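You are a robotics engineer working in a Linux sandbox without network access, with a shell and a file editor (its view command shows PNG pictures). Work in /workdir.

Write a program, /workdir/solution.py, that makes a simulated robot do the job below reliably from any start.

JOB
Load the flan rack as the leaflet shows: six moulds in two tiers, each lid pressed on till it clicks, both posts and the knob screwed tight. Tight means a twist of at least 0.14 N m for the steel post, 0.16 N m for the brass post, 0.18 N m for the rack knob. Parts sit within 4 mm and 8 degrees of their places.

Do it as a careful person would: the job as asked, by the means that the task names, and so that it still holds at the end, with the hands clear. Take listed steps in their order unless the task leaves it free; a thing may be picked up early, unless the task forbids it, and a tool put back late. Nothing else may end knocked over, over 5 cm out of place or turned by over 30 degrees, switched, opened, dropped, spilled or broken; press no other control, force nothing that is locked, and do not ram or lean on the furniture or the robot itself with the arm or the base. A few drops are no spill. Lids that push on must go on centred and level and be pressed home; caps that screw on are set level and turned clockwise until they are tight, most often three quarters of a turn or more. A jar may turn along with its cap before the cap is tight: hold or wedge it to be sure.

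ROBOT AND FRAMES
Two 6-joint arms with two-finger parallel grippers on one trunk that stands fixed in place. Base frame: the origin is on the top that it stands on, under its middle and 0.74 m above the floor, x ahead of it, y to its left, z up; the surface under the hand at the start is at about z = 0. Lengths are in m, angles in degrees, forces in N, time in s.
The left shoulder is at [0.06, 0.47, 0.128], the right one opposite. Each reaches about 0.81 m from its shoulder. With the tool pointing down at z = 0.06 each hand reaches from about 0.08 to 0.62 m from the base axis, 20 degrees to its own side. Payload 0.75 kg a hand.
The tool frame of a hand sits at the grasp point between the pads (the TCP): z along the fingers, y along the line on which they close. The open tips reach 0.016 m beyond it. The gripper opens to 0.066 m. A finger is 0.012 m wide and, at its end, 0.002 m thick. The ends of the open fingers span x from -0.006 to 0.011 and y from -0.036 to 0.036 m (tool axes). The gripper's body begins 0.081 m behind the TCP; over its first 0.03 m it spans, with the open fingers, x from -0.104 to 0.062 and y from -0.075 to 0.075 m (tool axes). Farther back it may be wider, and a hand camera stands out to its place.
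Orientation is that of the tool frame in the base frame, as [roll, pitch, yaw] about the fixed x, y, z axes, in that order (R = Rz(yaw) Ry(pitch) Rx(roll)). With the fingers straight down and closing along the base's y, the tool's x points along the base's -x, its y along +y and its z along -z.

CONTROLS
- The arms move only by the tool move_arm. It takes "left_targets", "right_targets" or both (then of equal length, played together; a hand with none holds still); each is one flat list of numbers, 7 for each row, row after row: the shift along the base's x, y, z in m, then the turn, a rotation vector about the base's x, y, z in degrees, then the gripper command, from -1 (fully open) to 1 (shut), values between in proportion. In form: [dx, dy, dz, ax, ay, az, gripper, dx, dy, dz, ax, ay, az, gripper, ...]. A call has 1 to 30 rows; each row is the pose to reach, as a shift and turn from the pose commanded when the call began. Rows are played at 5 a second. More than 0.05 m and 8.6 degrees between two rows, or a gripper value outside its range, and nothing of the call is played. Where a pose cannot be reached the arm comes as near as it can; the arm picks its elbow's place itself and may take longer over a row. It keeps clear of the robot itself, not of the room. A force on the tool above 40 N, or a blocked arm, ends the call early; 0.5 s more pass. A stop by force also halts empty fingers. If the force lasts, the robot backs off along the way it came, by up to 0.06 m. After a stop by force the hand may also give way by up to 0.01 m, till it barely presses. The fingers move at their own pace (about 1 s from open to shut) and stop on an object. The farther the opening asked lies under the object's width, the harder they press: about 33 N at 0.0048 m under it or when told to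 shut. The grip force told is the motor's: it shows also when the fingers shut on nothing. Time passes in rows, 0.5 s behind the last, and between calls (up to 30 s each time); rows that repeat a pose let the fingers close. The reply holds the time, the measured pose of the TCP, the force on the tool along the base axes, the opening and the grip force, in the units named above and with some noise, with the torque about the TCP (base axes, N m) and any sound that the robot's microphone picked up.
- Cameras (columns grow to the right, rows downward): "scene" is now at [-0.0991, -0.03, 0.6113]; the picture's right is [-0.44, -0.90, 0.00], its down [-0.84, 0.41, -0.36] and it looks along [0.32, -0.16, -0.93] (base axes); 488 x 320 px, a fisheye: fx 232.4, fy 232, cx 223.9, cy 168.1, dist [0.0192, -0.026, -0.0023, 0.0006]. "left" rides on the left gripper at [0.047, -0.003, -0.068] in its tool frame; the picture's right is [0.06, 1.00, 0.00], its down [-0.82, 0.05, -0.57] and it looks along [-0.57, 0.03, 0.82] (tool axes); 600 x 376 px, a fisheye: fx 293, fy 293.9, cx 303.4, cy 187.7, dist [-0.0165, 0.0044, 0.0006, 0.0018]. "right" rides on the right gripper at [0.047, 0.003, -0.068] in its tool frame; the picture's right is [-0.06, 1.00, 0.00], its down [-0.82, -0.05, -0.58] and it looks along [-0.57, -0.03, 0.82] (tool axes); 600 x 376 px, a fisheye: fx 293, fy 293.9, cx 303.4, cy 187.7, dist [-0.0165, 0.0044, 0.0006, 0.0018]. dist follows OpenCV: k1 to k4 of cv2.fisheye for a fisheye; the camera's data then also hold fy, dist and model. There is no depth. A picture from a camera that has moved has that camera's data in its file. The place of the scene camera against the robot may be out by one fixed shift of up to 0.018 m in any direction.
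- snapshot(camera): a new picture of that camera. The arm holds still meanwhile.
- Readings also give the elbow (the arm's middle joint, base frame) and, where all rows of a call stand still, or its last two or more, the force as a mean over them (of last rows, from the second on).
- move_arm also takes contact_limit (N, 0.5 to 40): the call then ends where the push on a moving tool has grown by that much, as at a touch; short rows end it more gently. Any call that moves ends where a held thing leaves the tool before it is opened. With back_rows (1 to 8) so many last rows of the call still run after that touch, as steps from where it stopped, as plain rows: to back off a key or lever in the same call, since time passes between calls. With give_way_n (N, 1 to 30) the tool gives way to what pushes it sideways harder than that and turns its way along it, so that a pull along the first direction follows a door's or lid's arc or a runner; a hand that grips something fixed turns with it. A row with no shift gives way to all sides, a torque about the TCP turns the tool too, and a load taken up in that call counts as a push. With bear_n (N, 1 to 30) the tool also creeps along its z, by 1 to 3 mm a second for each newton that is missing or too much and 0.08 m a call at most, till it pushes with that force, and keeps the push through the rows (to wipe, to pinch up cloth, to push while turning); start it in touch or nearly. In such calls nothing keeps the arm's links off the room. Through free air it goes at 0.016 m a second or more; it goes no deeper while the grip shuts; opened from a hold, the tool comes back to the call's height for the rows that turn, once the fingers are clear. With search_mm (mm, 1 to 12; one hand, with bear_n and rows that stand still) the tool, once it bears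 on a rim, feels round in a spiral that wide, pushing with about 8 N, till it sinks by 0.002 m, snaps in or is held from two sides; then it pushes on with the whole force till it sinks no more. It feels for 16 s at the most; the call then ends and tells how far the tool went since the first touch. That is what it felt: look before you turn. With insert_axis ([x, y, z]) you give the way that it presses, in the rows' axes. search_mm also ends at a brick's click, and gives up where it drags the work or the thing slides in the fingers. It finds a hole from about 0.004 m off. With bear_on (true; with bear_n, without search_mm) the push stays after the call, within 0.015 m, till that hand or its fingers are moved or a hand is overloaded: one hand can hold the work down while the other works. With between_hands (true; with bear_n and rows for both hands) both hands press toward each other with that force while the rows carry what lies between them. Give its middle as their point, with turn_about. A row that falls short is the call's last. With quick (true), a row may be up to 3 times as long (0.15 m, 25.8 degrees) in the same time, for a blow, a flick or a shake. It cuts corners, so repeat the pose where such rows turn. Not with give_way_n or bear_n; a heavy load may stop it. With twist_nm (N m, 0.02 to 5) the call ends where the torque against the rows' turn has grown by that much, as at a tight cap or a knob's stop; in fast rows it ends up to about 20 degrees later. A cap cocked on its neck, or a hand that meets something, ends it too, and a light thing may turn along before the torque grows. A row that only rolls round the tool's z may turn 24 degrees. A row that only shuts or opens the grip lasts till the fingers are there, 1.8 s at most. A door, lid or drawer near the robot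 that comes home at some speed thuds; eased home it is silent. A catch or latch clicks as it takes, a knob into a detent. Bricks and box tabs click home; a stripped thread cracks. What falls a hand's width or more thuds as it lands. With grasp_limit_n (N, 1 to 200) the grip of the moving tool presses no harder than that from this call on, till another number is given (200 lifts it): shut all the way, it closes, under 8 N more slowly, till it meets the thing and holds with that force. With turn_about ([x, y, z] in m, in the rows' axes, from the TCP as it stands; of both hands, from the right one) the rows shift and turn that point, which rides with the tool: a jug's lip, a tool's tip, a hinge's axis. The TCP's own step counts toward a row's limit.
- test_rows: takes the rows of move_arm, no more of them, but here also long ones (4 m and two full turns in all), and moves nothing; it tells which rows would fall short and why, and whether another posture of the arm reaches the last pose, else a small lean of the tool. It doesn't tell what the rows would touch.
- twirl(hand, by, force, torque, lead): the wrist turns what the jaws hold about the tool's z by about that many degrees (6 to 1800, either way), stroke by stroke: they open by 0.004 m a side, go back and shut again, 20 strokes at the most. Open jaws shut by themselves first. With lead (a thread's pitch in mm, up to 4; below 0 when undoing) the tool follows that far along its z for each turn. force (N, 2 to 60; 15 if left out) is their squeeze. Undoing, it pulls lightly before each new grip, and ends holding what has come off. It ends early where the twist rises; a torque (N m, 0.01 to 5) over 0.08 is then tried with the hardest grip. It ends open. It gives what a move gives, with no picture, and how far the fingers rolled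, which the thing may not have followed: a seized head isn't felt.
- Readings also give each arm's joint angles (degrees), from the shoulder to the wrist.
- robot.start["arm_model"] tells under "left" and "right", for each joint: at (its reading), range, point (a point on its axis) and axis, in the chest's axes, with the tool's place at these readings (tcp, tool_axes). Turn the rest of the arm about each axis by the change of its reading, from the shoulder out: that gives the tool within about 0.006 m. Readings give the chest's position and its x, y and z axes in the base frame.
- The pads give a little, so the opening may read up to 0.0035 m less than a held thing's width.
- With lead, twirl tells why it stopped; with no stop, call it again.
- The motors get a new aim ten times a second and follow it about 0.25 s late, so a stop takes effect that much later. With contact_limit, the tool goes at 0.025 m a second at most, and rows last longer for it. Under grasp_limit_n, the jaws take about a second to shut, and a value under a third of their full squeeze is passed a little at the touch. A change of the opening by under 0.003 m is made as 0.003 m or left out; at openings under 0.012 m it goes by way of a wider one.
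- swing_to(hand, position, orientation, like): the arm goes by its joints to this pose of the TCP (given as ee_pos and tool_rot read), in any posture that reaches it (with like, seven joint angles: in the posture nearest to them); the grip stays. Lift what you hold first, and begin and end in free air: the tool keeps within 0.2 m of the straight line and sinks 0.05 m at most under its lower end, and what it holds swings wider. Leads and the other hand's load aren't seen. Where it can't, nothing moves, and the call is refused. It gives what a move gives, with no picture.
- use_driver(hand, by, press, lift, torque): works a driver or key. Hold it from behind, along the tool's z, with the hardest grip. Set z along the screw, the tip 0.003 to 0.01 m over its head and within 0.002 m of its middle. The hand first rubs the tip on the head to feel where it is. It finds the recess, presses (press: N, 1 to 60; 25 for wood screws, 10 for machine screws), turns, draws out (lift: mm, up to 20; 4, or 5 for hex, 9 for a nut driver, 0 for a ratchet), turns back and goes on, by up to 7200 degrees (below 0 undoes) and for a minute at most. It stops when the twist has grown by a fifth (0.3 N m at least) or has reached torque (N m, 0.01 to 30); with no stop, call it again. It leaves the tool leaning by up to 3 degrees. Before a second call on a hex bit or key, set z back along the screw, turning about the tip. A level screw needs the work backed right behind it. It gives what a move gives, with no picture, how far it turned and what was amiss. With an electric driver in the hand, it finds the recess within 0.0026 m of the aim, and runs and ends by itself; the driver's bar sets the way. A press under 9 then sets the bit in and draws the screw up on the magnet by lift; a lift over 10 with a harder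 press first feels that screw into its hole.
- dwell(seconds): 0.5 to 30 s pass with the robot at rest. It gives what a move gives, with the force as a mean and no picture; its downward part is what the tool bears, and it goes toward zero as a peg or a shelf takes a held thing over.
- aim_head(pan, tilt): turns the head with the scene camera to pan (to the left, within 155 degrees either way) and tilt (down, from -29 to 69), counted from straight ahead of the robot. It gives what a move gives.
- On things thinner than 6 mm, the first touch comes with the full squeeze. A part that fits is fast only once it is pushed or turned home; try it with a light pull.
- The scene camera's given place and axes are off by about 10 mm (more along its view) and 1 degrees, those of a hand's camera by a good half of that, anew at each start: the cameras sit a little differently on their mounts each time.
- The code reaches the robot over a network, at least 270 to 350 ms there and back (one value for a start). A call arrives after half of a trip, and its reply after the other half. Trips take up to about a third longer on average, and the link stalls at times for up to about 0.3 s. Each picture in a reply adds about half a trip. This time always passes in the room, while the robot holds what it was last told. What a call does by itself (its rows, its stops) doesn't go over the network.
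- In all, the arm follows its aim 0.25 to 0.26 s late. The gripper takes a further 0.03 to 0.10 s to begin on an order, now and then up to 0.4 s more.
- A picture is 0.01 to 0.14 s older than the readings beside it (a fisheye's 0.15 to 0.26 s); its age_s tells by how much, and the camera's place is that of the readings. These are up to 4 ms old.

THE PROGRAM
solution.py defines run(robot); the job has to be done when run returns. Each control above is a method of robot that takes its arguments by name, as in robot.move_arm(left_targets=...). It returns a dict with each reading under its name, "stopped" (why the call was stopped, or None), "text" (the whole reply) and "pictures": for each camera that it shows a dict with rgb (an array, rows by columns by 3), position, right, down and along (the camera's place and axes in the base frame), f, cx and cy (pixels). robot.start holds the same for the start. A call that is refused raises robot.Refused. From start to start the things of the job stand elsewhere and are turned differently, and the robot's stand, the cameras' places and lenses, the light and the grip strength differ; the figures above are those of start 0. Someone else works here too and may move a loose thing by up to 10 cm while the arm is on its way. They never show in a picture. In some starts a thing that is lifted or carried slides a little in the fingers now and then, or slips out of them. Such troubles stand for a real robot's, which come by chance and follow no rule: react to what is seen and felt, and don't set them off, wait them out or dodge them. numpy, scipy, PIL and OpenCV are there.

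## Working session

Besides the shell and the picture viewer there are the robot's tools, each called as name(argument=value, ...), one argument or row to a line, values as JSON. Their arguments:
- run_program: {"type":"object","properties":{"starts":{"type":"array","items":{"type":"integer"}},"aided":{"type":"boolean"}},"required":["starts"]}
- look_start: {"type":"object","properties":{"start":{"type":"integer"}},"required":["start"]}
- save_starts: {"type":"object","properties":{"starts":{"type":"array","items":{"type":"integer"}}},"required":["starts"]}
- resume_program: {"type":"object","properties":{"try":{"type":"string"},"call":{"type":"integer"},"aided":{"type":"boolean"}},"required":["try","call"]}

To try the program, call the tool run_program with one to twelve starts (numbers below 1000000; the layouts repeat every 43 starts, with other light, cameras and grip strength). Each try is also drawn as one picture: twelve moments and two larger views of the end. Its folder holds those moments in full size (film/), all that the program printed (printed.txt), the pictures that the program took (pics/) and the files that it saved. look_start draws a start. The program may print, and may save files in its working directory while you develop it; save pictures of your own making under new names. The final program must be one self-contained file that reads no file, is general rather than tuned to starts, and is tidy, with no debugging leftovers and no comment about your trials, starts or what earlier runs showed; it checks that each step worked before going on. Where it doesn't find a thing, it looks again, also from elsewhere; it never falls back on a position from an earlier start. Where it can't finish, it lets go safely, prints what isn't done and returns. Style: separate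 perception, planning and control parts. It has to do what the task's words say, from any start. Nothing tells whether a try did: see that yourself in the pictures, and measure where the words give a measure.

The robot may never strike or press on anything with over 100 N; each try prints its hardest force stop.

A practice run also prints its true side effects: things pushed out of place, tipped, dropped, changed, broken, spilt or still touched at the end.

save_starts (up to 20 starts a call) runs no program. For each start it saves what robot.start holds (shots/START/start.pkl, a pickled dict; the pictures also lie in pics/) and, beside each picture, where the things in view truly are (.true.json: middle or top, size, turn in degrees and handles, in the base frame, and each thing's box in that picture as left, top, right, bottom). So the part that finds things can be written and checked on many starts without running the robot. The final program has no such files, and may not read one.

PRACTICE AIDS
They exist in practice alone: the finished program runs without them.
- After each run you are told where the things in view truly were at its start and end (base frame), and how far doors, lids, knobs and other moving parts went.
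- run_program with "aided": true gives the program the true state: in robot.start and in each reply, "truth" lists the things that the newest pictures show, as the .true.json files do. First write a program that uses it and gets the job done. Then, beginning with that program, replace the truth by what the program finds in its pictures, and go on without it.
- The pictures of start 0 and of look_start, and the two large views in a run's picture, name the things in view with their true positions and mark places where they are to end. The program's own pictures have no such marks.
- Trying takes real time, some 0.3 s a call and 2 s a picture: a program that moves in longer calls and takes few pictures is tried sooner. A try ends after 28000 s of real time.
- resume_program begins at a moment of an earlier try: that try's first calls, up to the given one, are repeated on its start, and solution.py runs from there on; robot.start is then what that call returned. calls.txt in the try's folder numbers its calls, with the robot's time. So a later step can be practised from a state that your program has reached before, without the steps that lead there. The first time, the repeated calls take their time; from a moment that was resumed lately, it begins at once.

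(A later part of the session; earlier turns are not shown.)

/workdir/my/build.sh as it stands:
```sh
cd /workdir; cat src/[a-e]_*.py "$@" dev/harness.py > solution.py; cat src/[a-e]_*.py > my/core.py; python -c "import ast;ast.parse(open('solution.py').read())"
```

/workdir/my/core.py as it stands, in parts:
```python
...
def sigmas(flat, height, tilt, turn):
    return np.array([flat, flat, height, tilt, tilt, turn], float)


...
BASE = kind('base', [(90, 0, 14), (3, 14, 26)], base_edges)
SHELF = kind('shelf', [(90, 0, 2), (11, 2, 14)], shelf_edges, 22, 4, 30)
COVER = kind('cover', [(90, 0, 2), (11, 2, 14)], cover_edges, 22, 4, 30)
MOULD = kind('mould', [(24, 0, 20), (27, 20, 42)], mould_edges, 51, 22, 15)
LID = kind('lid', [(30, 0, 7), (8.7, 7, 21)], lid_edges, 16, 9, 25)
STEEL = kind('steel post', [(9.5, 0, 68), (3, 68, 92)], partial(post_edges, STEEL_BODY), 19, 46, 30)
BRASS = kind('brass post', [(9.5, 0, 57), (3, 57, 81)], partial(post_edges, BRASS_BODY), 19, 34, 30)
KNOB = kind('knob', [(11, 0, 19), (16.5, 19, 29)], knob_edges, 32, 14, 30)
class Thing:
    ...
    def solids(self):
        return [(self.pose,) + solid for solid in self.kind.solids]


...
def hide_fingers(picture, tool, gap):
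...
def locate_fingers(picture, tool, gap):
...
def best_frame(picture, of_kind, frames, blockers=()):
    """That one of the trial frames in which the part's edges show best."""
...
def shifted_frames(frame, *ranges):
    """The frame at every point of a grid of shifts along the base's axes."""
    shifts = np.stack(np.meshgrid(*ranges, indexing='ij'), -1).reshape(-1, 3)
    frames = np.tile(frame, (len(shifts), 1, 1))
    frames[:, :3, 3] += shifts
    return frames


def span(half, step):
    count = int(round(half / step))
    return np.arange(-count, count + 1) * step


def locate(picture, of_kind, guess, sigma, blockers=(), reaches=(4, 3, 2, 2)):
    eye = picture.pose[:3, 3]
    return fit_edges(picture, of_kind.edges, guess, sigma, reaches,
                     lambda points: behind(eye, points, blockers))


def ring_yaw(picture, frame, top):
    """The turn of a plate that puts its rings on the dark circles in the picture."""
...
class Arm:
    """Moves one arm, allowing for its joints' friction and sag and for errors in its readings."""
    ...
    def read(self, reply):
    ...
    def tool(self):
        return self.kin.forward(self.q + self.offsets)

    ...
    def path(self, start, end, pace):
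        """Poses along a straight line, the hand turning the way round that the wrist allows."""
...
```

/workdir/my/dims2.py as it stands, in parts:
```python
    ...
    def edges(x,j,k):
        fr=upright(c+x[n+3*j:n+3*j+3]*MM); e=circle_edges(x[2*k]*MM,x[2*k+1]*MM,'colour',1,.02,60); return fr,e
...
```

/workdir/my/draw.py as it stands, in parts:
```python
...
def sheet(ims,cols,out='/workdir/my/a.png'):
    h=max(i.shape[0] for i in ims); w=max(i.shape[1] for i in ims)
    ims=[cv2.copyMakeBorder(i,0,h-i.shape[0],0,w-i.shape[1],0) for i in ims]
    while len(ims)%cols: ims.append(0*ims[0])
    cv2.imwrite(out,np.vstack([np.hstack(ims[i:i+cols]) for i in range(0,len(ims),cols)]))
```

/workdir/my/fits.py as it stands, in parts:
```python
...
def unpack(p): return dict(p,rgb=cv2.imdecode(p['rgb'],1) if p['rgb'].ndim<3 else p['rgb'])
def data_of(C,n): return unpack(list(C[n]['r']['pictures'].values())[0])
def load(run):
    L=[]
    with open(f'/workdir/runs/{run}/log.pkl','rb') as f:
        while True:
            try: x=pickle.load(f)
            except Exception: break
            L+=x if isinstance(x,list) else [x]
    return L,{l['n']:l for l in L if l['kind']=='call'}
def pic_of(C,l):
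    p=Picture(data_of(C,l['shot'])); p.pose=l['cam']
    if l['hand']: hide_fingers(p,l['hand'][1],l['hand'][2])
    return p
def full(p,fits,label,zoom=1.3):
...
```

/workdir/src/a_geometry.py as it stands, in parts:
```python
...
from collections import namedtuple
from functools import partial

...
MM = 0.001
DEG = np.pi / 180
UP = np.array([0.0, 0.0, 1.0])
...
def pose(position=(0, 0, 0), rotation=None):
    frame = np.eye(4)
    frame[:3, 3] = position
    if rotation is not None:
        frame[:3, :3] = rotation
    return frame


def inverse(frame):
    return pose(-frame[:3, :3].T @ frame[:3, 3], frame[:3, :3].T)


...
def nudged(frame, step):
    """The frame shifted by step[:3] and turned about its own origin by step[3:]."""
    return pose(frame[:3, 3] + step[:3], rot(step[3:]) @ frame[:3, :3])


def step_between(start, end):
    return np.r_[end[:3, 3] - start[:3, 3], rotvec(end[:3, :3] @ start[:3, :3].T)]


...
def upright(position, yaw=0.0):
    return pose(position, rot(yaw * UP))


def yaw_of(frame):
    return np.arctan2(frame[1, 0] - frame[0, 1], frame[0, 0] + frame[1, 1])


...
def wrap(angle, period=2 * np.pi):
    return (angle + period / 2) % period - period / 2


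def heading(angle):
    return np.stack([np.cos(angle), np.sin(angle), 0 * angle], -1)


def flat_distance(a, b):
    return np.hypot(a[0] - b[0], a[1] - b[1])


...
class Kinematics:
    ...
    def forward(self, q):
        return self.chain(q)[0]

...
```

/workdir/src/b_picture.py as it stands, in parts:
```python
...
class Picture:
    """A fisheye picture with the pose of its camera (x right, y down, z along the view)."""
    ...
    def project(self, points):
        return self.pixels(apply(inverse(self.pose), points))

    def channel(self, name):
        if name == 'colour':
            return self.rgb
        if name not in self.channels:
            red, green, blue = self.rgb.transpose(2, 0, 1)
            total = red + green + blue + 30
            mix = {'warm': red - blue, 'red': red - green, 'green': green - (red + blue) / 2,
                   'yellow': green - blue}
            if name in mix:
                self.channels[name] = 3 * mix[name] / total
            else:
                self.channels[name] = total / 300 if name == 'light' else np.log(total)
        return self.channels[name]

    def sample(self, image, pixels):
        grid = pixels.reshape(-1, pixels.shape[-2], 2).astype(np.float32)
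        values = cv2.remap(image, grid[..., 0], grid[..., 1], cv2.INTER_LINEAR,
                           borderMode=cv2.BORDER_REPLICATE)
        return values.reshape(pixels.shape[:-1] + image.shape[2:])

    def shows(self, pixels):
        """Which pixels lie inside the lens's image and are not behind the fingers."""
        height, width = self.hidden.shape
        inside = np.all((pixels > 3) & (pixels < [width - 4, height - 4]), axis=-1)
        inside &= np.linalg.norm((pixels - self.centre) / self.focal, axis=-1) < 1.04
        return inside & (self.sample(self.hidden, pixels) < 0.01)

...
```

View /workdir/my/a.png

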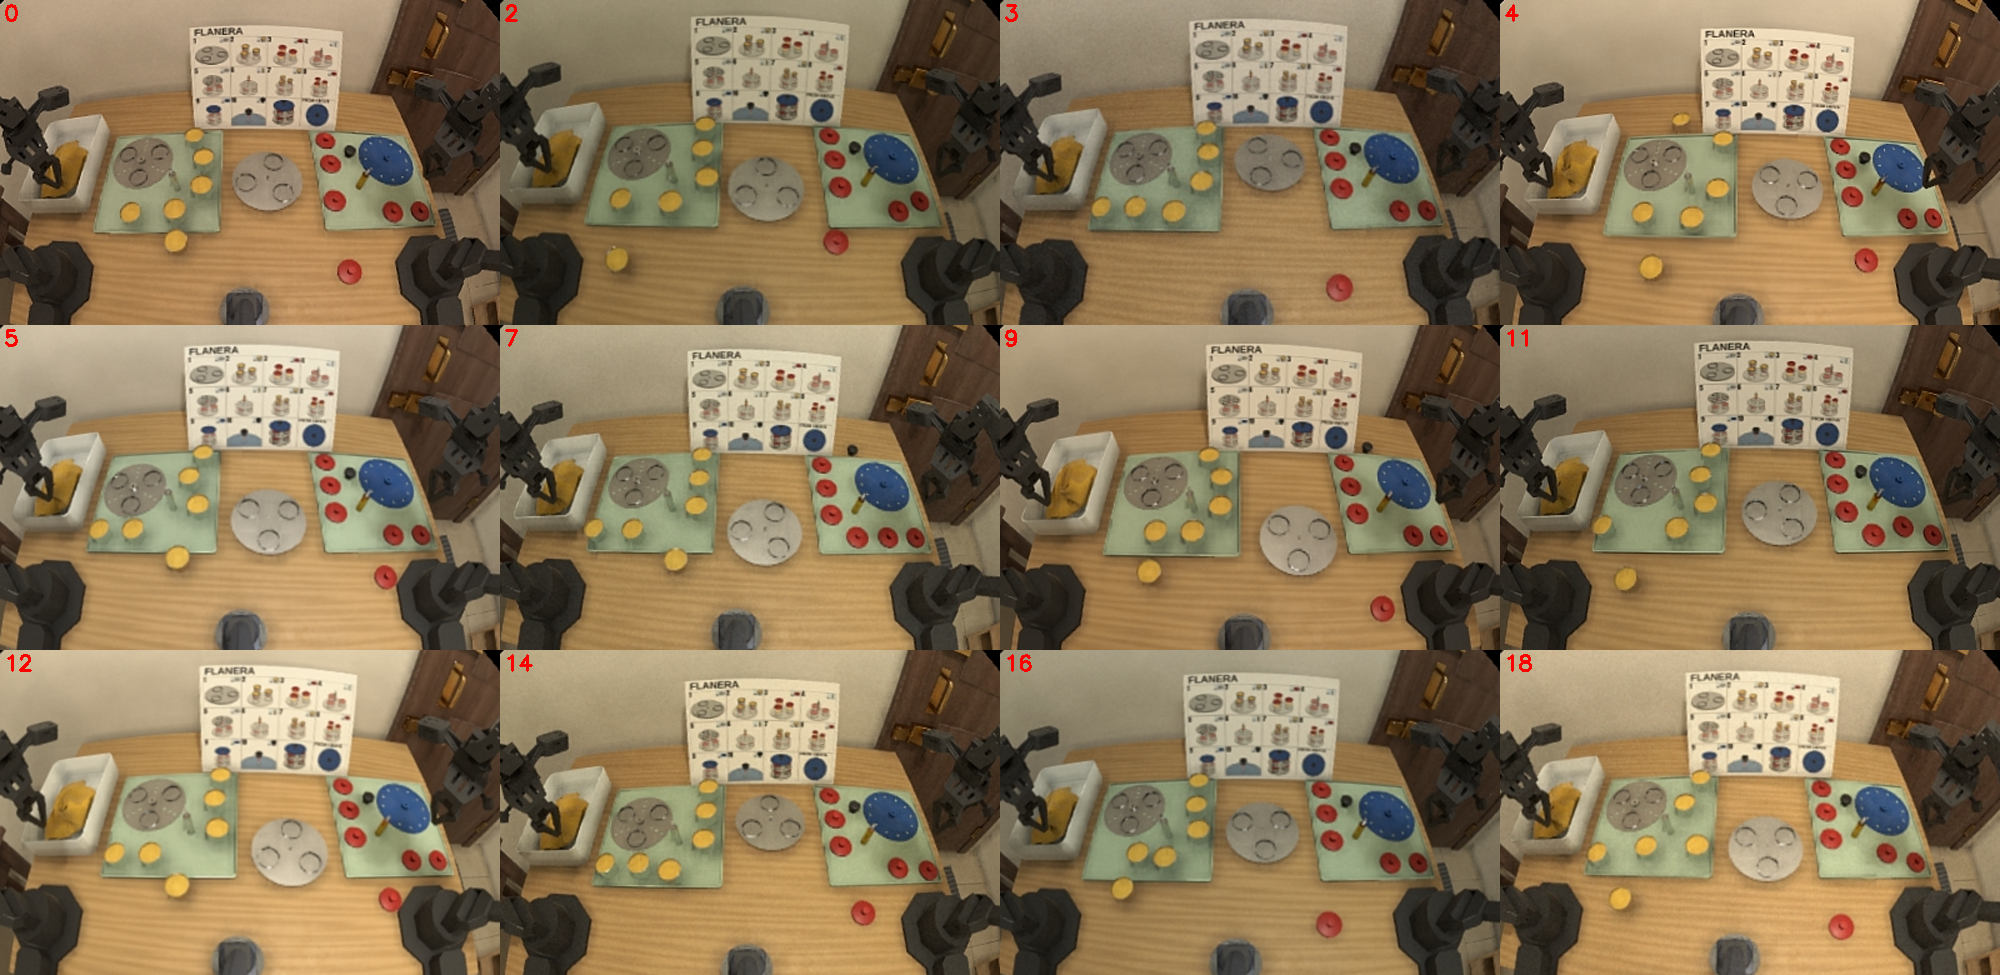

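```bash
cd /workdir && cat > my/mv.py <<'EOF'
import sys; sys.path.insert(0,'/workdir/my')
from fits import *
np.set_printoptions(precision=3,suppress=True,linewidth=200)
for run in ('005_start1','006_start1'):
    try: L,C=load(run)
    except Exception as e: print(run,e); continue
    known=[(t['name'],np.array(t['centre'])) for t in L[0]['r']['truth']] if L[0].get('r') else []
    k=0
    for n,l in C.items():
        r=l['r']
        for t in r.get('truth',[]) or []:
            if not any(t['name']==a and np.linalg.norm(c-t['centre'])<.004 for a,c in known):
                near=min((np.linalg.norm(c-t['centre']),tuple(c)) for a,c in known if a==t['name'])
                print(run,n,r['t'],t['name'],t['centre'],'from',np.array(near[1]),'L',r['left_ee_pos'],'R',r['right_ee_pos']); known.append((t['name'],np.array(t['centre']))); k+=1
        if k>4: break
    print([ (n,l['r']['t'],np.round(l['r']['left_ee_pos'],2).tolist()) for n,l in list(C.items())[:36] if l['name']=='snapshot' and l['kw']['camera']=='left'])
EOF
python my/mv.py 2>&1 | cut -c1-700; ls runs/005_start1
```

```text
[]
006_start1 36 70.6 flan mould [0.152, 0.274, 0.053] from [0.15  0.274 0.021] L [0.15, 0.2705, 0.0694] R [0.2797, -0.3062, 0.1701]
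006_start1 38 76.9 flan mould [0.156, 0.032, 0.033] from [0.215 0.149 0.027] L [0.1525, 0.0288, 0.0495] R [0.2796, -0.3064, 0.1702]
006_start1 40 79.3 flan mould [0.157, 0.031, 0.024] from [0.156 0.032 0.033] L [0.1523, 0.0276, 0.0405] R [0.2795, -0.3065, 0.1703]
006_start1 54 108.1 flan mould [0.155, 0.027, 0.047] from [0.156 0.032 0.033] L [0.2223, 0.3008, 0.1718] R [0.1568, 0.0284, 0.0606]
006_start1 56 113.9 flan mould [0.36, -0.028, 0.064] from [0.384 0.1   0.027] L [0.2221, 0.301, 0.1716] R [0.3619, -0.0273, 0.0787]
Traceback (most recent call last):
  File "/workdir/my/mv.py", line 16, in <module>
    print([ (n,l['r']['t'],np.round(l['r']['left_ee_pos'],2).tolist()) for n,l in list(C.items())[:36] if l['name']=='snapshot' and l['kw']['camera']=='left'])
               ~~~~~~^^^^^
KeyError: 't'
calls.txt
film
film.png
log.pkl
pics
printed.txt
solution.py
```

```bash
cd /workdir && cat > my/mv.py <<'EOF'
import sys; sys.path.insert(0,'/workdir/my')
from fits import *
np.set_printoptions(precision=3,suppress=True,linewidth=200)
L,C=load('006_start1')
prev=None; last=None
for n,l in C.items():
    r=l['r']
    if 'left_ee_pos' in r: last=r
    if r.get('truth'):
        cur=sorted((t['name'],*np.round(t['centre'][:2],2).tolist()) for t in r['truth'] if t['name']=='flan mould' and t['centre'][1]>.06)
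        if cur!=prev and n<150: print(n,last['t'],np.array(last['left_ee_pos']),[c[1:] for c in cur])
        prev=cur
print([(t['centre'][:2]) for t in L[0]['r']['truth'] if t['name']=='flan mould'])
print(list(C[36]['r'].keys())); print(C[35]['r']['text'][:1500])
EOF
python my/mv.py 2>&1 | cut -c1-400; grep -n " see " runs/006_start1/printed.txt | head -20; cat runs/005_start1/printed.txt | cut -c1-200 | head -12
```

```text
1 0.9 [0.397 0.469 0.286] [(0.15, 0.27), (0.22, 0.15), (0.23, 0.25), (0.3, 0.1), (0.38, 0.1), (0.47, 0.1)]
34 67.3 [0.149 0.272 0.037] [(0.15, 0.28), (0.22, 0.15), (0.23, 0.25), (0.3, 0.1), (0.38, 0.1), (0.47, 0.1)]
36 70.6 [0.15  0.271 0.069] [(0.15, 0.27), (0.22, 0.15), (0.23, 0.25), (0.3, 0.1), (0.38, 0.1), (0.47, 0.1)]
38 76.9 [0.152 0.029 0.05 ] [(0.22, 0.15), (0.23, 0.25), (0.3, 0.1), (0.38, 0.1), (0.47, 0.1)]
65 132.5 [0.219 0.144 0.102] [(0.23, 0.25), (0.25, 0.18), (0.3, 0.1), (0.38, 0.1), (0.47, 0.1)]
77 152.9 [0.152 0.023 0.05 ] [(0.23, 0.25), (0.3, 0.1), (0.38, 0.1), (0.47, 0.1)]
118 228.3 [0.154 0.026 0.052] [(0.3, 0.1), (0.38, 0.1), (0.47, 0.1)]
[[0.15, 0.274], [0.233, 0.25], [0.215, 0.149], [0.298, 0.1], [0.384, 0.1], [0.468, 0.1]]
['stopped', 'text', 't', 'left_ee_pos', 'left_tool_rot', 'left_contact_force', 'left_wrist_torque', 'left_finger_gap', 'left_grip_force', 'left_joint angles', 'left_elbow', 'right_ee_pos', 'right_tool_rot', 'right_contact_force', 'right_wrist_torque', 'right_finger_gap', 'right_grip_force', 'right_joint angles', 'right_elbow', "left joints allow a turn about the tool's z of", 'chest position', 'ch
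t: 68.5
left_ee_pos: [0.1494, 0.2716, 0.0375]
left_tool_rot: [179.5, 0.1, 118.3]
left_contact_force: [0.9, 2.5, 1.0]
left_mean force: [0.42, 1.07, 1.72]
left_wrist_torque: [-0.18, 0.12, -0.05]
left_finger_gap: 0.0497
left_grip_force: 15.5
left_joint angles: [66.2, -12.9, 0.0, 143.9, -0.6, 49.0, 4.8]
left_elbow: [0.056, 0.4781, 0.4341]
right_ee_pos: [0.2796, -0.3061, 0.1704]
right_tool_rot: [-178.6, 0.2, -148.1]
right_contact_force: [2.1, 3.7, -0.4]
right_mean force: [2.71, 3.32, -0.31]
right_wrist_torque: [0.01, -0.08, -0.11]
right_finger_gap: 0.0659
right_grip_force: 0.1
right_joint angles: [37.7, -14.8, 0.0, 117.0, -1.4, 77.8, 6.1]
right_elbow: [0.045, -0.482, 0.4328]
left joints allow a turn about the tool's z of: [180.0, -170.0]
chest position: [-0.0001, -0.0002, 0.1279]
chest axes: [[1.0, 0.0, 0.0], [0.0, 1.0, 0.0], [0.0, 0.0, 1.0]]
head pan, tilt: [-18.3, 60.4]
13:#25  see mould 0.55 [-5.1  0.6  1.7]
14:#27  see mould 0.55 [ 0.   0.1 -0.3]
19:#44  see mould 0.5 [ 1.1 -0.6  0.1]
20:#47  see mould 0.69 [ 2.3  2.8 -1.8]
21:#49  see mould 0.72 [-0.2 -0.5  0.1]
30:#66  see mould 0.11 [26.4 25.8 -1.4]
31:#68  see mould 0.37 [ 4.9  2.9 -1.6]
36:#83  see mould 0.76 [-0.2 -0.2  1.9]
37:#86  see mould 0.61 [ 2.8  1.1 -3.3]
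38:#88  see mould 0.73 [ 0.3  0.2 -0.6]
47:#108  see mould 0.54 [-5.3 -0.1  1.2]
48:#110  see mould 0.61 [ 0.2 -0.  -0.3]
53:#124  see mould 0.73 [ 0.  -1.   2.1]
54:#127  see mould 0.71 [ 2.9  1.6 -3.5]
55:#129  see mould 0.72 [ 0.6 -0.3 -0.4]
64:#155  see lid 0.87 [-1.5  2.3 -1.5]
65:#157  see lid 0.63 [ 0.4 -0.3 -0.1]
86:#184  see lid 0.75 [ 2.2  3.  -1.3]
87:#186  see lid 0.62 [-0.1 -0.1 -0. ]
102:#208  see lid 0.75 [ 1.2  3.4 -1.5]
fingers 0.9891304347826086 [-0.0065  0.0001  0.0005 -0.015   0.0046 -0.0038]
0 0.83 [0.1  0.09 0.16 2.41 2.93 1.45]
1 0.75 [0.09 0.09 0.13 2.7  3.86 1.71]
2 0.74 [0.08 0.09 0.19 2.88 3.4  1.44]
3 0.81 [0.09 0.08 0.14 2.73 3.61 1.44]
4 0.82 [0.13 0.13 0.18 3.04 2.5  2.45]
offsets [-0.01 -0.84  1.12  0.64  0.14 -2.58] mount [-0.28 -0.1  -0.01] [0.03 0.17 0.06] plate [-6.72 -0.42  0.72] rms 1.26
fingers 1.0 [-0.0013  0.0001  0.0012 -0.0061  0.0015  0.0048]
0 0.78 [0.08 0.08 0.14 2.55 2.9  1.74]
1 0.81 [0.06 0.07 0.13 2.4  1.99 1.28]
2 0.79 [0.08 0.06 0.13 2.08 2.51 1.28]
3 0.82 [0.07 0.07 0.1  2.95 3.42 1.82]
```

```bash
cd /workdir && python - <<'EOF'
import pickle,numpy as np
np.set_printoptions(precision=3,suppress=True,linewidth=200)
for s in range(20):
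    d=pickle.load(open(f'shots/{s}/start.pkl','rb'))
    print(s,d['left_ee_pos'],d['left_tool_rot'],d['right_ee_pos'],d['right_tool_rot']) if s in(0,1) or abs(d['left_ee_pos'][1]-.47)>.1 or abs(d['right_ee_pos'][1]+.47)>.1 or min(d['left_ee_pos'][2],d['right_ee_pos'][2])<.19 else None
EOF
cat > my/cal.py <<'EOF'
import sys; sys.path.insert(0,'/workdir/my')
from fits import *
import core
np.set_printoptions(precision=1,suppress=True,linewidth=200)
class Fake:
    def __init__(s,L): s.start=dict(L[0]['r'],pictures={k:unpack(p) for k,p in L[0]['r']['pictures'].items()})
def views(L,C,side):
    A=Arm(Fake(L),side); out=[]
    for n,l in C.items():
        if side+'_ee_pos' in l['r']: A.read(l['r'])
        if l['name']=='snapshot' and l['kw']['camera']==side: out.append((n,A.q.copy(),A.gap,data_of(C,n)))
    return A,out
if __name__=='__main__':
    ims=[]
    for s in (0,2,3,4):
        L,C=load('009_start%d'%s); A,V=views(L,C,'left')
        for n,*_ in V[7:10]:
            F=[l for l in L if l['kind']=='fit' and l['shot']==n]
            ims.append(full(pic_of(C,F[0]),F,str(n),.8))
    sheet(ims,4)
EOF
sh my/build.sh; python my/cal.py
```

```text
0 [0.3943, 0.4708, 0.2018] [-180.0, -1.2, 179.8] [0.3312, -0.4717, 0.3138] [179.9, -1.0, -179.6]
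1 [0.3967, 0.4686, 0.2862] [179.9, -1.0, 179.9] [0.3058, -0.3848, 0.2926] [-179.7, -0.8, -179.8]
3 [0.2871, -0.008, 0.211] [178.7, -0.6, 179.5] [0.3984, -0.4176, 0.2572] [-179.8, -1.1, -179.9]
4 [0.3947, 0.4717, 0.2023] [180.0, -1.1, -179.9] [0.2698, -0.321, 0.3396] [-179.4, -0.8, -179.9]
7 [0.2876, -0.0034, 0.2114] [178.9, -0.6, 179.6] [0.343, -0.473, 0.2931] [179.9, -1.0, 179.9]
11 [0.3951, 0.4691, 0.2381] [179.9, -1.2, 179.7] [0.3342, -0.347, 0.2432] [-179.4, -1.0, 179.8]
12 [0.3964, 0.4696, 0.2812] [179.9, -1.1, 179.7] [0.2909, -0.3595, 0.288] [-179.7, -1.0, -179.9]
14 [0.3948, 0.4701, 0.2017] [179.9, -1.2, -180.0] [0.3336, -0.3673, 0.3252] [-179.6, -0.9, -180.0]
15 [0.3946, 0.4691, 0.202] [179.9, -1.1, 179.6] [0.3358, -0.3547, 0.3068] [-179.7, -1.1, -179.9]
18 [0.287, -0.0115, 0.2096] [178.9, -0.6, 179.4] [0.2955, -0.3372, 0.2954] [-179.6, -0.9, -179.9]
19 [0.396, 0.4716, 0.2594] [-180.0, -1.1, 180.0] [0.3119, -0.3531, 0.2661] [-179.5, -0.9, -179.8]
```

View /workdir/my/a.png

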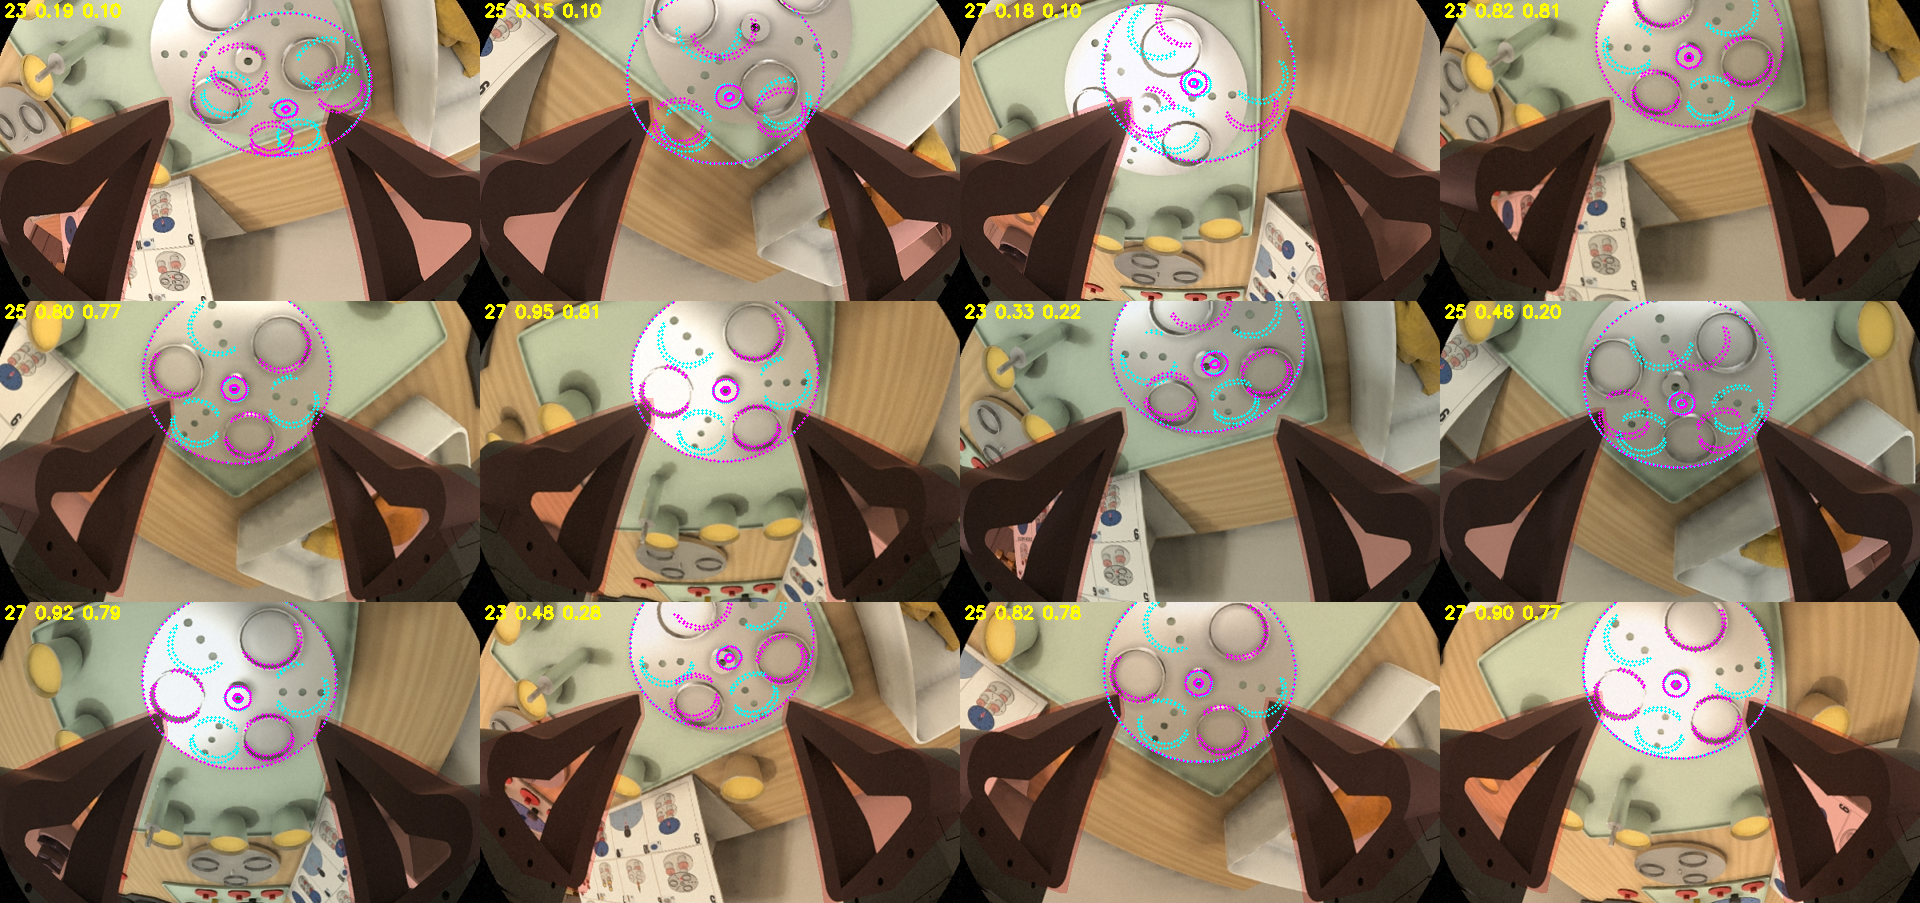

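```bash
cd /workdir && cp -r src my/src_old && python - <<'EOF'
import re
s=open('src/b_picture.py').read()
old=s[s.index("    def channel(self, name):"):s.index("    def sample(self")]
new='''    def channel(self, name):
        if name not in self.channels:
            red, green, blue = self.rgb.transpose(2, 0, 1)
            total = red + green + blue + 30
            self.channels[name] = {
                'colour': lambda: self.rgb,
                'light': lambda: total / 300,
                'shade': lambda: np.log(total),
                'red': lambda: 3 * (red - green) / total,
                'yellow': lambda: 3 * (green - blue) / total,
                'warm': lambda: 3 * (red - blue) / total,
                'hue': lambda: np.dstack([2 * green - red - blue, red - blue]) * 3 / total[..., None],
                'tone': lambda: np.log(self.rgb + 10),
            }[name]()
        return self.channels[name]

'''
s=s.replace(old,new)
open('src/b_picture.py','w').write(s)
EOF
cat > src/d_search.py <<'EOF'


# ======================================================================================
# Perception: searching the table
# ======================================================================================
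class Grid:
    """Places on the table, rows along x and columns along y."""

    STEP = 2 * MM

    def __init__(self, low, high):
        self.low = np.array(low[:2])
        xs, ys = (np.arange(a, b, self.STEP) for a, b in zip(self.low, high))
        self.points = np.stack(np.meshgrid(xs, ys, [0.0], indexing='ij'), -1)[:, :, 0]
        self.shape = self.points.shape[:2]

    @classmethod
    def around(cls, point, half):
        return cls(point - half, point + half)

    def cells(self, points):
        index = np.clip(np.round((points[..., :2] - self.low) / self.STEP), 0, np.array(self.shape) - 1)
        return index[..., 0].astype(int), index[..., 1].astype(int)

    def disc(self, centre, radius):
        return np.hypot(self.points[..., 0] - centre[0], self.points[..., 1] - centre[1]) < radius

    def view(self, picture, channel, height):
        """The picture redrawn on the level plane at this height, and where it shows that plane."""
        points, eye = self.points + height * UP, picture.pose[:3, 3]
        pixels = picture.project(points)
        steep = self.disc(eye, 1.5 * (eye[2] - height))
        return picture.sample(picture.channel(channel), pixels), picture.shows(pixels) & steep


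TABLE = Grid((-0.1, -0.7), (0.72, 0.7))

Look = namedtuple('Look', 'channel sign contrast heights inside outside')
LOOKS = {
    BASE: Look('hue', 0, 0.15, [14], 82, 98),
    SHELF: Look('hue', 0, 0.15, [5], 82, 98),
    COVER: Look('warm', -1, 0.5, [5], 84, 96),
    MOULD: Look('yellow', 1, 0.2, [44], 20, 32),
    LID: Look('red', 1, 0.6, [8], 24, 36),
    KNOB: Look('shade', -1, 0.9, [24], 8, 28),
    STEEL: Look('tone', 0, 0.15, [20, 45, 68], 3, 16),
    BRASS: Look('tone', 0, 0.4, [18, 38, 57], 3, 16),
}


def likeness(pictures, of_kind, grid):
    """For each place, how much it looks like a disc of the part's size and colour (up to 1)."""
    look = LOOKS[of_kind]
    total, weight = np.zeros(grid.shape, np.float32), np.zeros(grid.shape, np.float32)
    pad = int(look.outside * MM / grid.STEP) + 2

    def shifted(image, radius, angle):
        row, column = pad + np.round(radius * MM / grid.STEP * heading(angle)[:2]).astype(int)
        return image[row:row + grid.shape[0], column:column + grid.shape[1]]

    def differs(a, b):
        return look.sign * (a - b) if look.sign else np.sqrt(np.einsum('ijk,ijk->ij', a - b, a - b))

    for picture, height in product(pictures, look.heights):
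        values, seen = grid.view(picture, look.channel, height * MM)
        values = cv2.GaussianBlur(values, (0, 0), 1.1)
        values, seen = (cv2.copyMakeBorder(image, pad, pad, pad, pad, cv2.BORDER_CONSTANT)
                        for image in (values, seen.astype(np.float32)))
        for angle in np.arange(8) * np.pi / 8:
            places = [(radius, angle + half) for half in (0, np.pi) for radius in (look.inside, look.outside)]
            a, beside_a, b, beside_b = (shifted(values, *place) for place in places)
            shown = np.prod([shifted(seen, *place) for place in places], axis=0)
            contrast = np.minimum(differs(a, beside_a), differs(b, beside_b))
            total += shown * np.tanh(contrast / look.contrast)
            weight += shown
    return total / (weight + 2 * len(look.heights))


def peaks(score, grid, spacing, count):
    """The best places on a score map, at least spacing apart, with their scores."""
    score, found = score.copy(), []
    for _ in range(count):
        cell = np.unravel_index(score.argmax(), grid.shape)
        found.append((grid.points[cell], float(score[cell])))
        score[grid.disc(grid.points[cell], spacing)] = -1
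    return found
EOF
sed -i 's/^from functools import partial/from functools import partial\nfrom itertools import product/' src/a_geometry.py
cat > my/t3.py <<'EOF'
import sys,time; sys.path.insert(0,'/workdir/my')
from cal import *
np.set_printoptions(precision=3)
for s in (0,2,3,4,5,7,9,11,12,14,16,18):
    L,C=load('009_start%d'%s)
    n=[n for n,l in C.items() if l['name']=='snapshot' and l['kw']['camera']=='scene'][0]
    p=Picture(data_of(C,n)); t0=time.time()
    tr={t['name']:np.array(t['centre']) for t in C[n]['r']['truth']}
    out=[]
    for k in (COVER,BASE):
        for at,sc in peaks(likeness([p],k,TABLE),TABLE,.1,2 if k is COVER else 4):
            d,nm=min((flat_distance(at,c),nm) for nm,c in tr.items() if 'rack' in nm)
            out.append('%s %.2f %s'%(k.name[0],sc,(nm.split()[-1]+'@%d'%(d*1000)) if d<.06 else '?%.2f,%.2f'%tuple(at[:2])))
    print(s,'%.1fs'%(time.time()-t0),' | '.join(out))
EOF
sh my/build.sh; python my/t3.py
```

```text
0 0.1s c 0.66 cover@10 | c 0.40 base@9 | b 0.80 cover@5 | b 0.78 base@1 | b 0.59 ?0.44,-0.28 | b 0.58 ?0.39,0.55
2 0.1s c 0.62 cover@29 | c 0.23 base@21 | b 0.80 cover@21 | b 0.77 base@17 | b 0.61 ?0.27,-0.47 | b 0.60 ?0.39,-0.29
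3 0.1s c 0.61 cover@33 | c 0.26 base@24 | b 0.80 cover@25 | b 0.77 base@17 | b 0.59 ?0.39,-0.29 | b 0.58 shelf@8
4 0.1s c 0.66 cover@15 | c 0.41 base@10 | b 0.80 cover@25 | b 0.79 base@17 | b 0.62 ?0.38,0.51 | b 0.61 shelf@20
5 0.1s c 0.64 cover@22 | c 0.34 base@21 | b 0.80 cover@14 | b 0.78 base@15 | b 0.60 shelf@16 | b 0.58 ?0.45,-0.28
7 0.1s c 0.61 cover@14 | c 0.43 base@17 | b 0.80 cover@18 | b 0.79 base@15 | b 0.60 ?0.26,-0.44 | b 0.59 ?0.44,-0.26
9 0.1s c 0.61 cover@31 | c 0.30 base@14 | b 0.80 cover@19 | b 0.78 base@10 | b 0.64 shelf@12 | b 0.57 ?0.41,0.51
11 0.2s c 0.41 cover@57 | c 0.22 base@32 | b 0.80 cover@48 | b 0.76 base@27 | b 0.61 shelf@20 | b 0.60 ?0.43,-0.30
12 0.1s c 0.57 cover@28 | c 0.23 base@17 | b 0.80 cover@20 | b 0.76 base@13 | b 0.63 ?0.41,0.53 | b 0.58 shelf@25
14 0.1s c 0.62 cover@14 | c 0.38 base@10 | b 0.80 cover@16 | b 0.78 base@15 | b 0.62 ?0.40,-0.28 | b 0.62 shelf@24
16 0.2s c 0.63 cover@10 | c 0.36 base@18 | b 0.80 cover@17 | b 0.78 base@17 | b 0.59 ?0.42,-0.27 | b 0.58 ?0.25,-0.45
18 0.2s c 0.60 cover@16 | c 0.39 base@23 | b 0.80 cover@18 | b 0.79 base@21 | b 0.61 ?0.27,-0.44 | b 0.59 shelf@26
```

```bash
cd /workdir && python - <<'EOF'
s=open('src/b_picture.py').read()
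s=s.replace("'yellow': lambda: 3 * (green - blue) / total,","'yellow': lambda: (6 * green - red - 5 * blue) / total,")
s=s.replace("""                'hue': lambda: np.dstack([2 * green - red - blue, red - blue]) * 3 / total[..., None],\n""","")
open('src/b_picture.py','w').write(s)
s=open('src/d_search.py').read()
s=s.replace("Look('hue', 0, 0.15, [14], 82, 98)","Look('yellow', -1, 0.15, [14], 80, 100)").replace("Look('hue', 0, 0.15, [5], 82, 98)","Look('yellow', -1, 0.15, [5], 80, 100)").replace("Look('warm', -1, 0.5, [5], 84, 96)","Look('warm', -1, 0.6, [5], 80, 100)").replace("Look('yellow', 1, 0.2,","Look('yellow', 1, 0.3,")
open('src/d_search.py','w').write(s)
EOF
sh my/build.sh; python my/t3.py
```

```text
0 0.1s c 0.69 cover@12 | c 0.44 base@9 | b 0.80 cover@5 | b 0.75 base@1 | b 0.46 shelf@2 | b 0.37 ?0.05,-0.64
2 0.1s c 0.65 cover@29 | c 0.36 base@23 | b 0.80 cover@21 | b 0.71 base@17 | b 0.43 shelf@20 | b 0.37 ?0.63,-0.20
3 0.1s c 0.65 cover@33 | c 0.37 base@24 | b 0.80 cover@25 | b 0.73 base@17 | b 0.50 shelf@8 | b 0.36 ?0.63,-0.20
4 0.1s c 0.70 cover@15 | c 0.45 base@10 | b 0.80 cover@25 | b 0.75 base@17 | b 0.49 shelf@18 | b 0.37 ?0.03,-0.63
5 0.1s c 0.67 cover@22 | c 0.42 base@21 | b 0.80 cover@14 | b 0.76 base@15 | b 0.45 shelf@19 | b 0.37 ?0.63,-0.17
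7 0.1s c 0.67 cover@16 | c 0.46 base@17 | b 0.80 cover@18 | b 0.77 base@14 | b 0.42 shelf@21 | b 0.30 ?0.05,-0.66
9 0.1s c 0.65 cover@31 | c 0.40 base@14 | b 0.80 cover@19 | b 0.74 base@10 | b 0.47 shelf@15 | b 0.34 ?0.63,-0.25
11 0.1s c 0.53 cover@57 | c 0.35 base@32 | b 0.80 cover@48 | b 0.71 base@27 | b 0.47 shelf@27 | b 0.42 ?0.65,-0.22
12 0.1s c 0.62 cover@30 | c 0.36 base@19 | b 0.80 cover@20 | b 0.73 base@13 | b 0.39 shelf@31 | b 0.33 ?0.64,-0.23
14 0.1s c 0.67 cover@12 | c 0.43 base@9 | b 0.80 cover@16 | b 0.73 base@13 | b 0.52 shelf@26 | b 0.37 ?0.03,-0.66
16 0.1s c 0.67 cover@13 | c 0.43 base@18 | b 0.80 cover@17 | b 0.75 base@15 | b 0.52 shelf@29 | b 0.36 ?0.05,-0.64
18 0.1s c 0.66 cover@16 | c 0.43 base@24 | b 0.80 cover@18 | b 0.75 base@21 | b 0.42 shelf@32 | b 0.32 ?0.05,-0.66
```

```bash
cd /workdir && cat >> src/d_search.py <<'EOF'


def sight_plate(picture, of_kind, near):
    """Locate the base or the shelf from a rough place, with a camera whose tilt may be off."""
    grid = Grid.around(near, 0.2)
    score = likeness([picture], of_kind, grid) * grid.disc(near, 0.07)
    guess = upright(peaks(score, grid, 0, 1)[0][0] + near[2] * UP)
    rim = of_kind._replace(edges=lambda eye: of_kind.edges(eye)[:1])
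    guess = best_frame(picture, rim, shifted_frames(guess, *[span(12 * MM, 2 * MM)] * 3))
    guess = locate(picture, rim, guess, sigmas(10 * MM, 10 * MM, 4 * DEG, 1e-6), reaches=(8, 6, 4, 3)).pose
    guess = guess @ upright([0, 0, 0], ring_yaw(picture, guess, of_kind.solids[0][2]))
    return locate(picture, of_kind, guess, sigmas(10 * MM, 10 * MM, 4 * DEG, 4 * DEG), reaches=(6, 4, 3, 2, 2))


def solve_calibration(kin, mount, sightings, height):
    """Joint offsets and camera mount that make several sightings of one plate agree.

    A sighting is the joints' readings and the camera's pose in the plate's frame.
    """
    first = kin.forward(sightings[0][0]) @ mount @ inverse(sightings[0][1])
    plate = upright([*first[:2, 3], height], yaw_of(first))
    aligned = []
    for q, camera in sightings:
        turn = yaw_of(kin.forward(q) @ mount @ inverse(camera)) - yaw_of(plate)
        aligned.append((q, upright([0, 0, 0], turn - wrap(turn, 120 * DEG)) @ camera))
    noise = sigmas(0.3 * MM, 0.3 * MM, 0.1 * DEG, 0.1 * DEG)
    prior = np.r_[np.array([0.6, 0.6, 0.6, 2, 2, 2]) * DEG, [0.2 * MM] * 3, np.array([0.15, 0.4, 0.15]) * DEG,
                  sigmas(30 * MM, MM, 1e-5, 1)]

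    def misses(x):
        x = x * prior
        return np.concatenate([step_between(kin.forward(q + x[:6]) @ nudged(mount, x[6:12]),
                                            nudged(plate, x[12:]) @ camera) / noise
                               for q, camera in aligned] + [x / prior])

    result = least_squares(misses, np.zeros(18))
    x = result.x * prior
    return x[:6], nudged(mount, x[6:12]), nudged(plate, x[12:]), np.sqrt(np.mean(result.fun ** 2))
EOF
cat > my/t4.py <<'EOF'
import sys,time; sys.path.insert(0,'/workdir/my')
from cal import *
np.set_printoptions(precision=1)
def pin(A,v):
    p=Picture(v[3]); tool=A.kin.forward(v[1]+A.offsets); p.pose=tool@A.mount; hide_fingers(p,tool,v[2]); return p
out={}
for s in (0,2,3,4,5,7,9,11,12,14,16,18):
    L,C=load('009_start%d'%s)
    n=[n for n,l in C.items() if l['name']=='snapshot' and l['kw']['camera']=='scene'][0]
    truth=C[n]['r']['truth']; tr={t['name']:np.array(t['centre']) for t in truth}
    AV={side:views(L,C,side) for side in ('left','right')}
    sup=[]
    for A,V in AV.values():
        F=[]
        for v in V[:7:2]:
            p=pin(A,v); p.hidden[:]=0; f=locate_fingers(p,A.kin.forward(v[1]),v[2]); F.append((f.support,inverse(f.pose)@p.pose))
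        A.mount=max(F,key=lambda f:f[0])[1]; sup.append([round(float(f[0]),2) for f in F]); sup.append(np.std([inverse(f[1])[:3,3]*0+f[1][:3,3] for f in F],0)/MM)
    P=[pin(A,v) for A,V in AV.values() for v in V[:7]]
    t0=time.time(); res=[]
    cover=peaks(likeness(P,COVER,TABLE),TABLE,.1,2)
    pl=peaks(likeness(P,BASE,TABLE)*~TABLE.disc(cover[0][0],.15),TABLE,.15,3)
    print(s,sup,'%.1fs'%(time.time()-t0),['%.2f@%d'%(sc,1000*min(flat_distance(at,c) for nm,c in tr.items() if 'rack' in nm)) for at,sc in cover+pl])
    two=sorted([at for at,sc in pl[:2]],key=lambda a:abs(a[1]))
    out[s]=dict(truth=truth,pics=[])
    for (A,V),k,at,z,nm in zip(AV.values(),(SHELF,BASE),two[::-1],(6*MM,0),('rack shelf','flan rack base')):
        obs=[];S=[]
        for v in V[7:12]:
            p=pin(A,v); f=sight_plate(p,k,at+z*UP); S.append(round(float(f.support),2))
            if f.support>.5: obs.append((v[1],inverse(f.pose)@p.pose))
        A.offsets,A.mount,plate,rms=solve_calibration(A.kin,A.mount,obs,z)
        print('    ',S,A.offsets/DEG,'rms %.2f'%rms,(plate[:3,3]-tr[nm])[:2]/MM)
        out[s]['pics']+=[(v[3],A.kin.forward(v[1]+A.offsets),A.mount,v[2]) for v in V[:12]]
pickle.dump(out,open('/workdir/my/survey.pkl','wb'))
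EOF
sh my/build.sh; python my/t4.py
```

```text
0 [[0.99, 0.97, 0.97, 0.97], array([0., 0., 0.]), [0.89, 0.85, 0.99, 0.98], array([0. , 0.1, 0. ])] 1.2s ['0.72@16', '0.29@11', '0.69@4', '0.65@11', '0.37@427']
     [0.82, 0.76, 0.84, 0.79, 0.12] [-0.  -0.3  0.4  1.  -0.1 -1.5] rms 0.54 [-2.4 -2.4]
     [0.87, 0.85, 0.93, 0.84, 0.89] [ 0.   0.1 -0.2 -2.  -1.1  2.2] rms 0.48 [ 8.3 -4.6]
2 [[0.96, 0.86, 1.0, 0.99], array([0. , 0.1, 0.1]), [0.95, 0.87, 0.95, 0.99], array([0., 0., 0.])] 1.2s ['0.72@13', '0.34@12', '0.68@16', '0.52@11', '0.48@474']
     [0.76, 0.75, 0.8, 0.84, 0.8] [-0.  -0.1  0.   1.6 -1.5 -0.8] rms 0.51 [ 3.3 -3.6]
     [0.84, 0.88, 0.91, 0.87, 0.87] [ 0.   0.4  0.1 -1.4 -0.8 -1.6] rms 0.41 [ 5.  -2.2]
3 [[0.96, 0.99, 1.0, 0.99], array([0., 0., 0.]), [0.91, 0.91, 0.98, 0.99], array([0. , 0.1, 0. ])] 1.2s ['0.73@12', '0.29@11', '0.62@15', '0.49@10', '0.37@373']
     [0.78, 0.76, 0.81, 0.84, 0.84] [-0.  -0.2  0.1  2.6 -0.1  1.7] rms 0.61 [-3.3 -6.8]
     [0.81, 0.82, 0.8, 0.83, 0.86] [-0.   0.4 -0.5  1.1 -0.1 -0.4] rms 0.75 [0.7 4.2]
4 [[1.0, 1.0, 0.93, 0.99], array([0. , 0. , 0.1]), [0.8, 0.93, 0.98, 0.97], array([0., 0., 0.])] 1.3s ['0.48@27', '0.37@22', '0.66@20', '0.62@15', '0.32@436']
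     [0.84, 0.22, 0.78, 0.83, 0.78] [-0.  -0.   0.1  2.   0.3 -2.7] rms 0.44 [-4.  -5.1]
     [0.83, 0.83, 0.8, 0.84, 0.9] [-0.   0.2  0.   1.3 -2.6 -2.2] rms 0.74 [5.7 3.2]
5 [[0.98, 1.0, 0.96, 0.99], array([0. , 0.1, 0. ]), [0.86, 0.93, 0.97, 0.97], array([0. , 0.1, 0. ])] 1.2s ['0.71@14', '0.30@15', '0.77@12', '0.49@18', '0.40@420']
     [0.76, 0.76, 0.72, 0.82, 0.77] [ 0.  -0.2  0.4 -2.   0.4 -0.9] rms 1.14 [-1.2  4.9]
     [0.8, 0.87, 0.72, 0.83, 0.82] [-0.  -0.   0.1  1.6 -0.  -0.8] rms 0.79 [-4.   2.9]
7 [[0.9, 0.98, 0.96, 1.0], array([0., 0., 0.]), [0.88, 0.84, 0.9, 0.92], array([0.1, 0.1, 0.1])] 1.2s ['0.45@16', '0.31@23', '0.58@22', '0.48@27', '0.42@451']
     [0.8, 0.23, 0.81, 0.84, 0.82] [-0.  -0.1  0.   3.3 -1.2  1.9] rms 0.62 [ 0.5 -8.7]
     [0.82, 0.92, 0.88, 0.87, 0.85] [ 0.   0.1  0.1 -2.4  2.5 -3. ] rms 0.75 [-4.1 -5.6]
9 [[0.98, 0.98, 0.99, 0.98], array([0. , 0.1, 0. ]), [0.98, 0.99, 0.95, 0.99], array([0. , 0.1, 0. ])] 1.3s ['0.43@17', '0.28@10', '0.64@11', '0.53@10', '0.42@442']
     [0.79, 0.75, 0.8, 0.87, 0.81] [-0.  -0.1  0.   2.   0.8  2.8] rms 0.54 [-6.  -5.6]
     [0.86, 0.9, 0.85, 0.84, 0.88] [-0.   0.2  0.2 -0.2  0.8 -6.1] rms 0.97 [-2.7  0.2]
11 [[0.91, 0.96, 0.95, 0.98], array([0., 0., 0.]), [0.71, 0.89, 0.92, 0.99], array([0. , 0.1, 0.1])] 1.3s ['0.32@36', '0.20@428', '0.74@1', '0.38@357', '0.35@229']Traceback (most recent call last):
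  File "/workdir/my/t4.py", line 30, in <module>
    A.offsets,A.mount,plate,rms=solve_calibration(A.kin,A.mount,obs,z)
                                ~~~~~~~~~~~~~~~~~^^^^^^^^^^^^^^^^^^^^^
  File "/workdir/my/core.py", line 645, in solve_calibration
    first = kin.forward(sightings[0][0]) @ mount @ inverse(sightings[0][1])
                        ~~~~~~~~~^^^
IndexError: list index out of range
```

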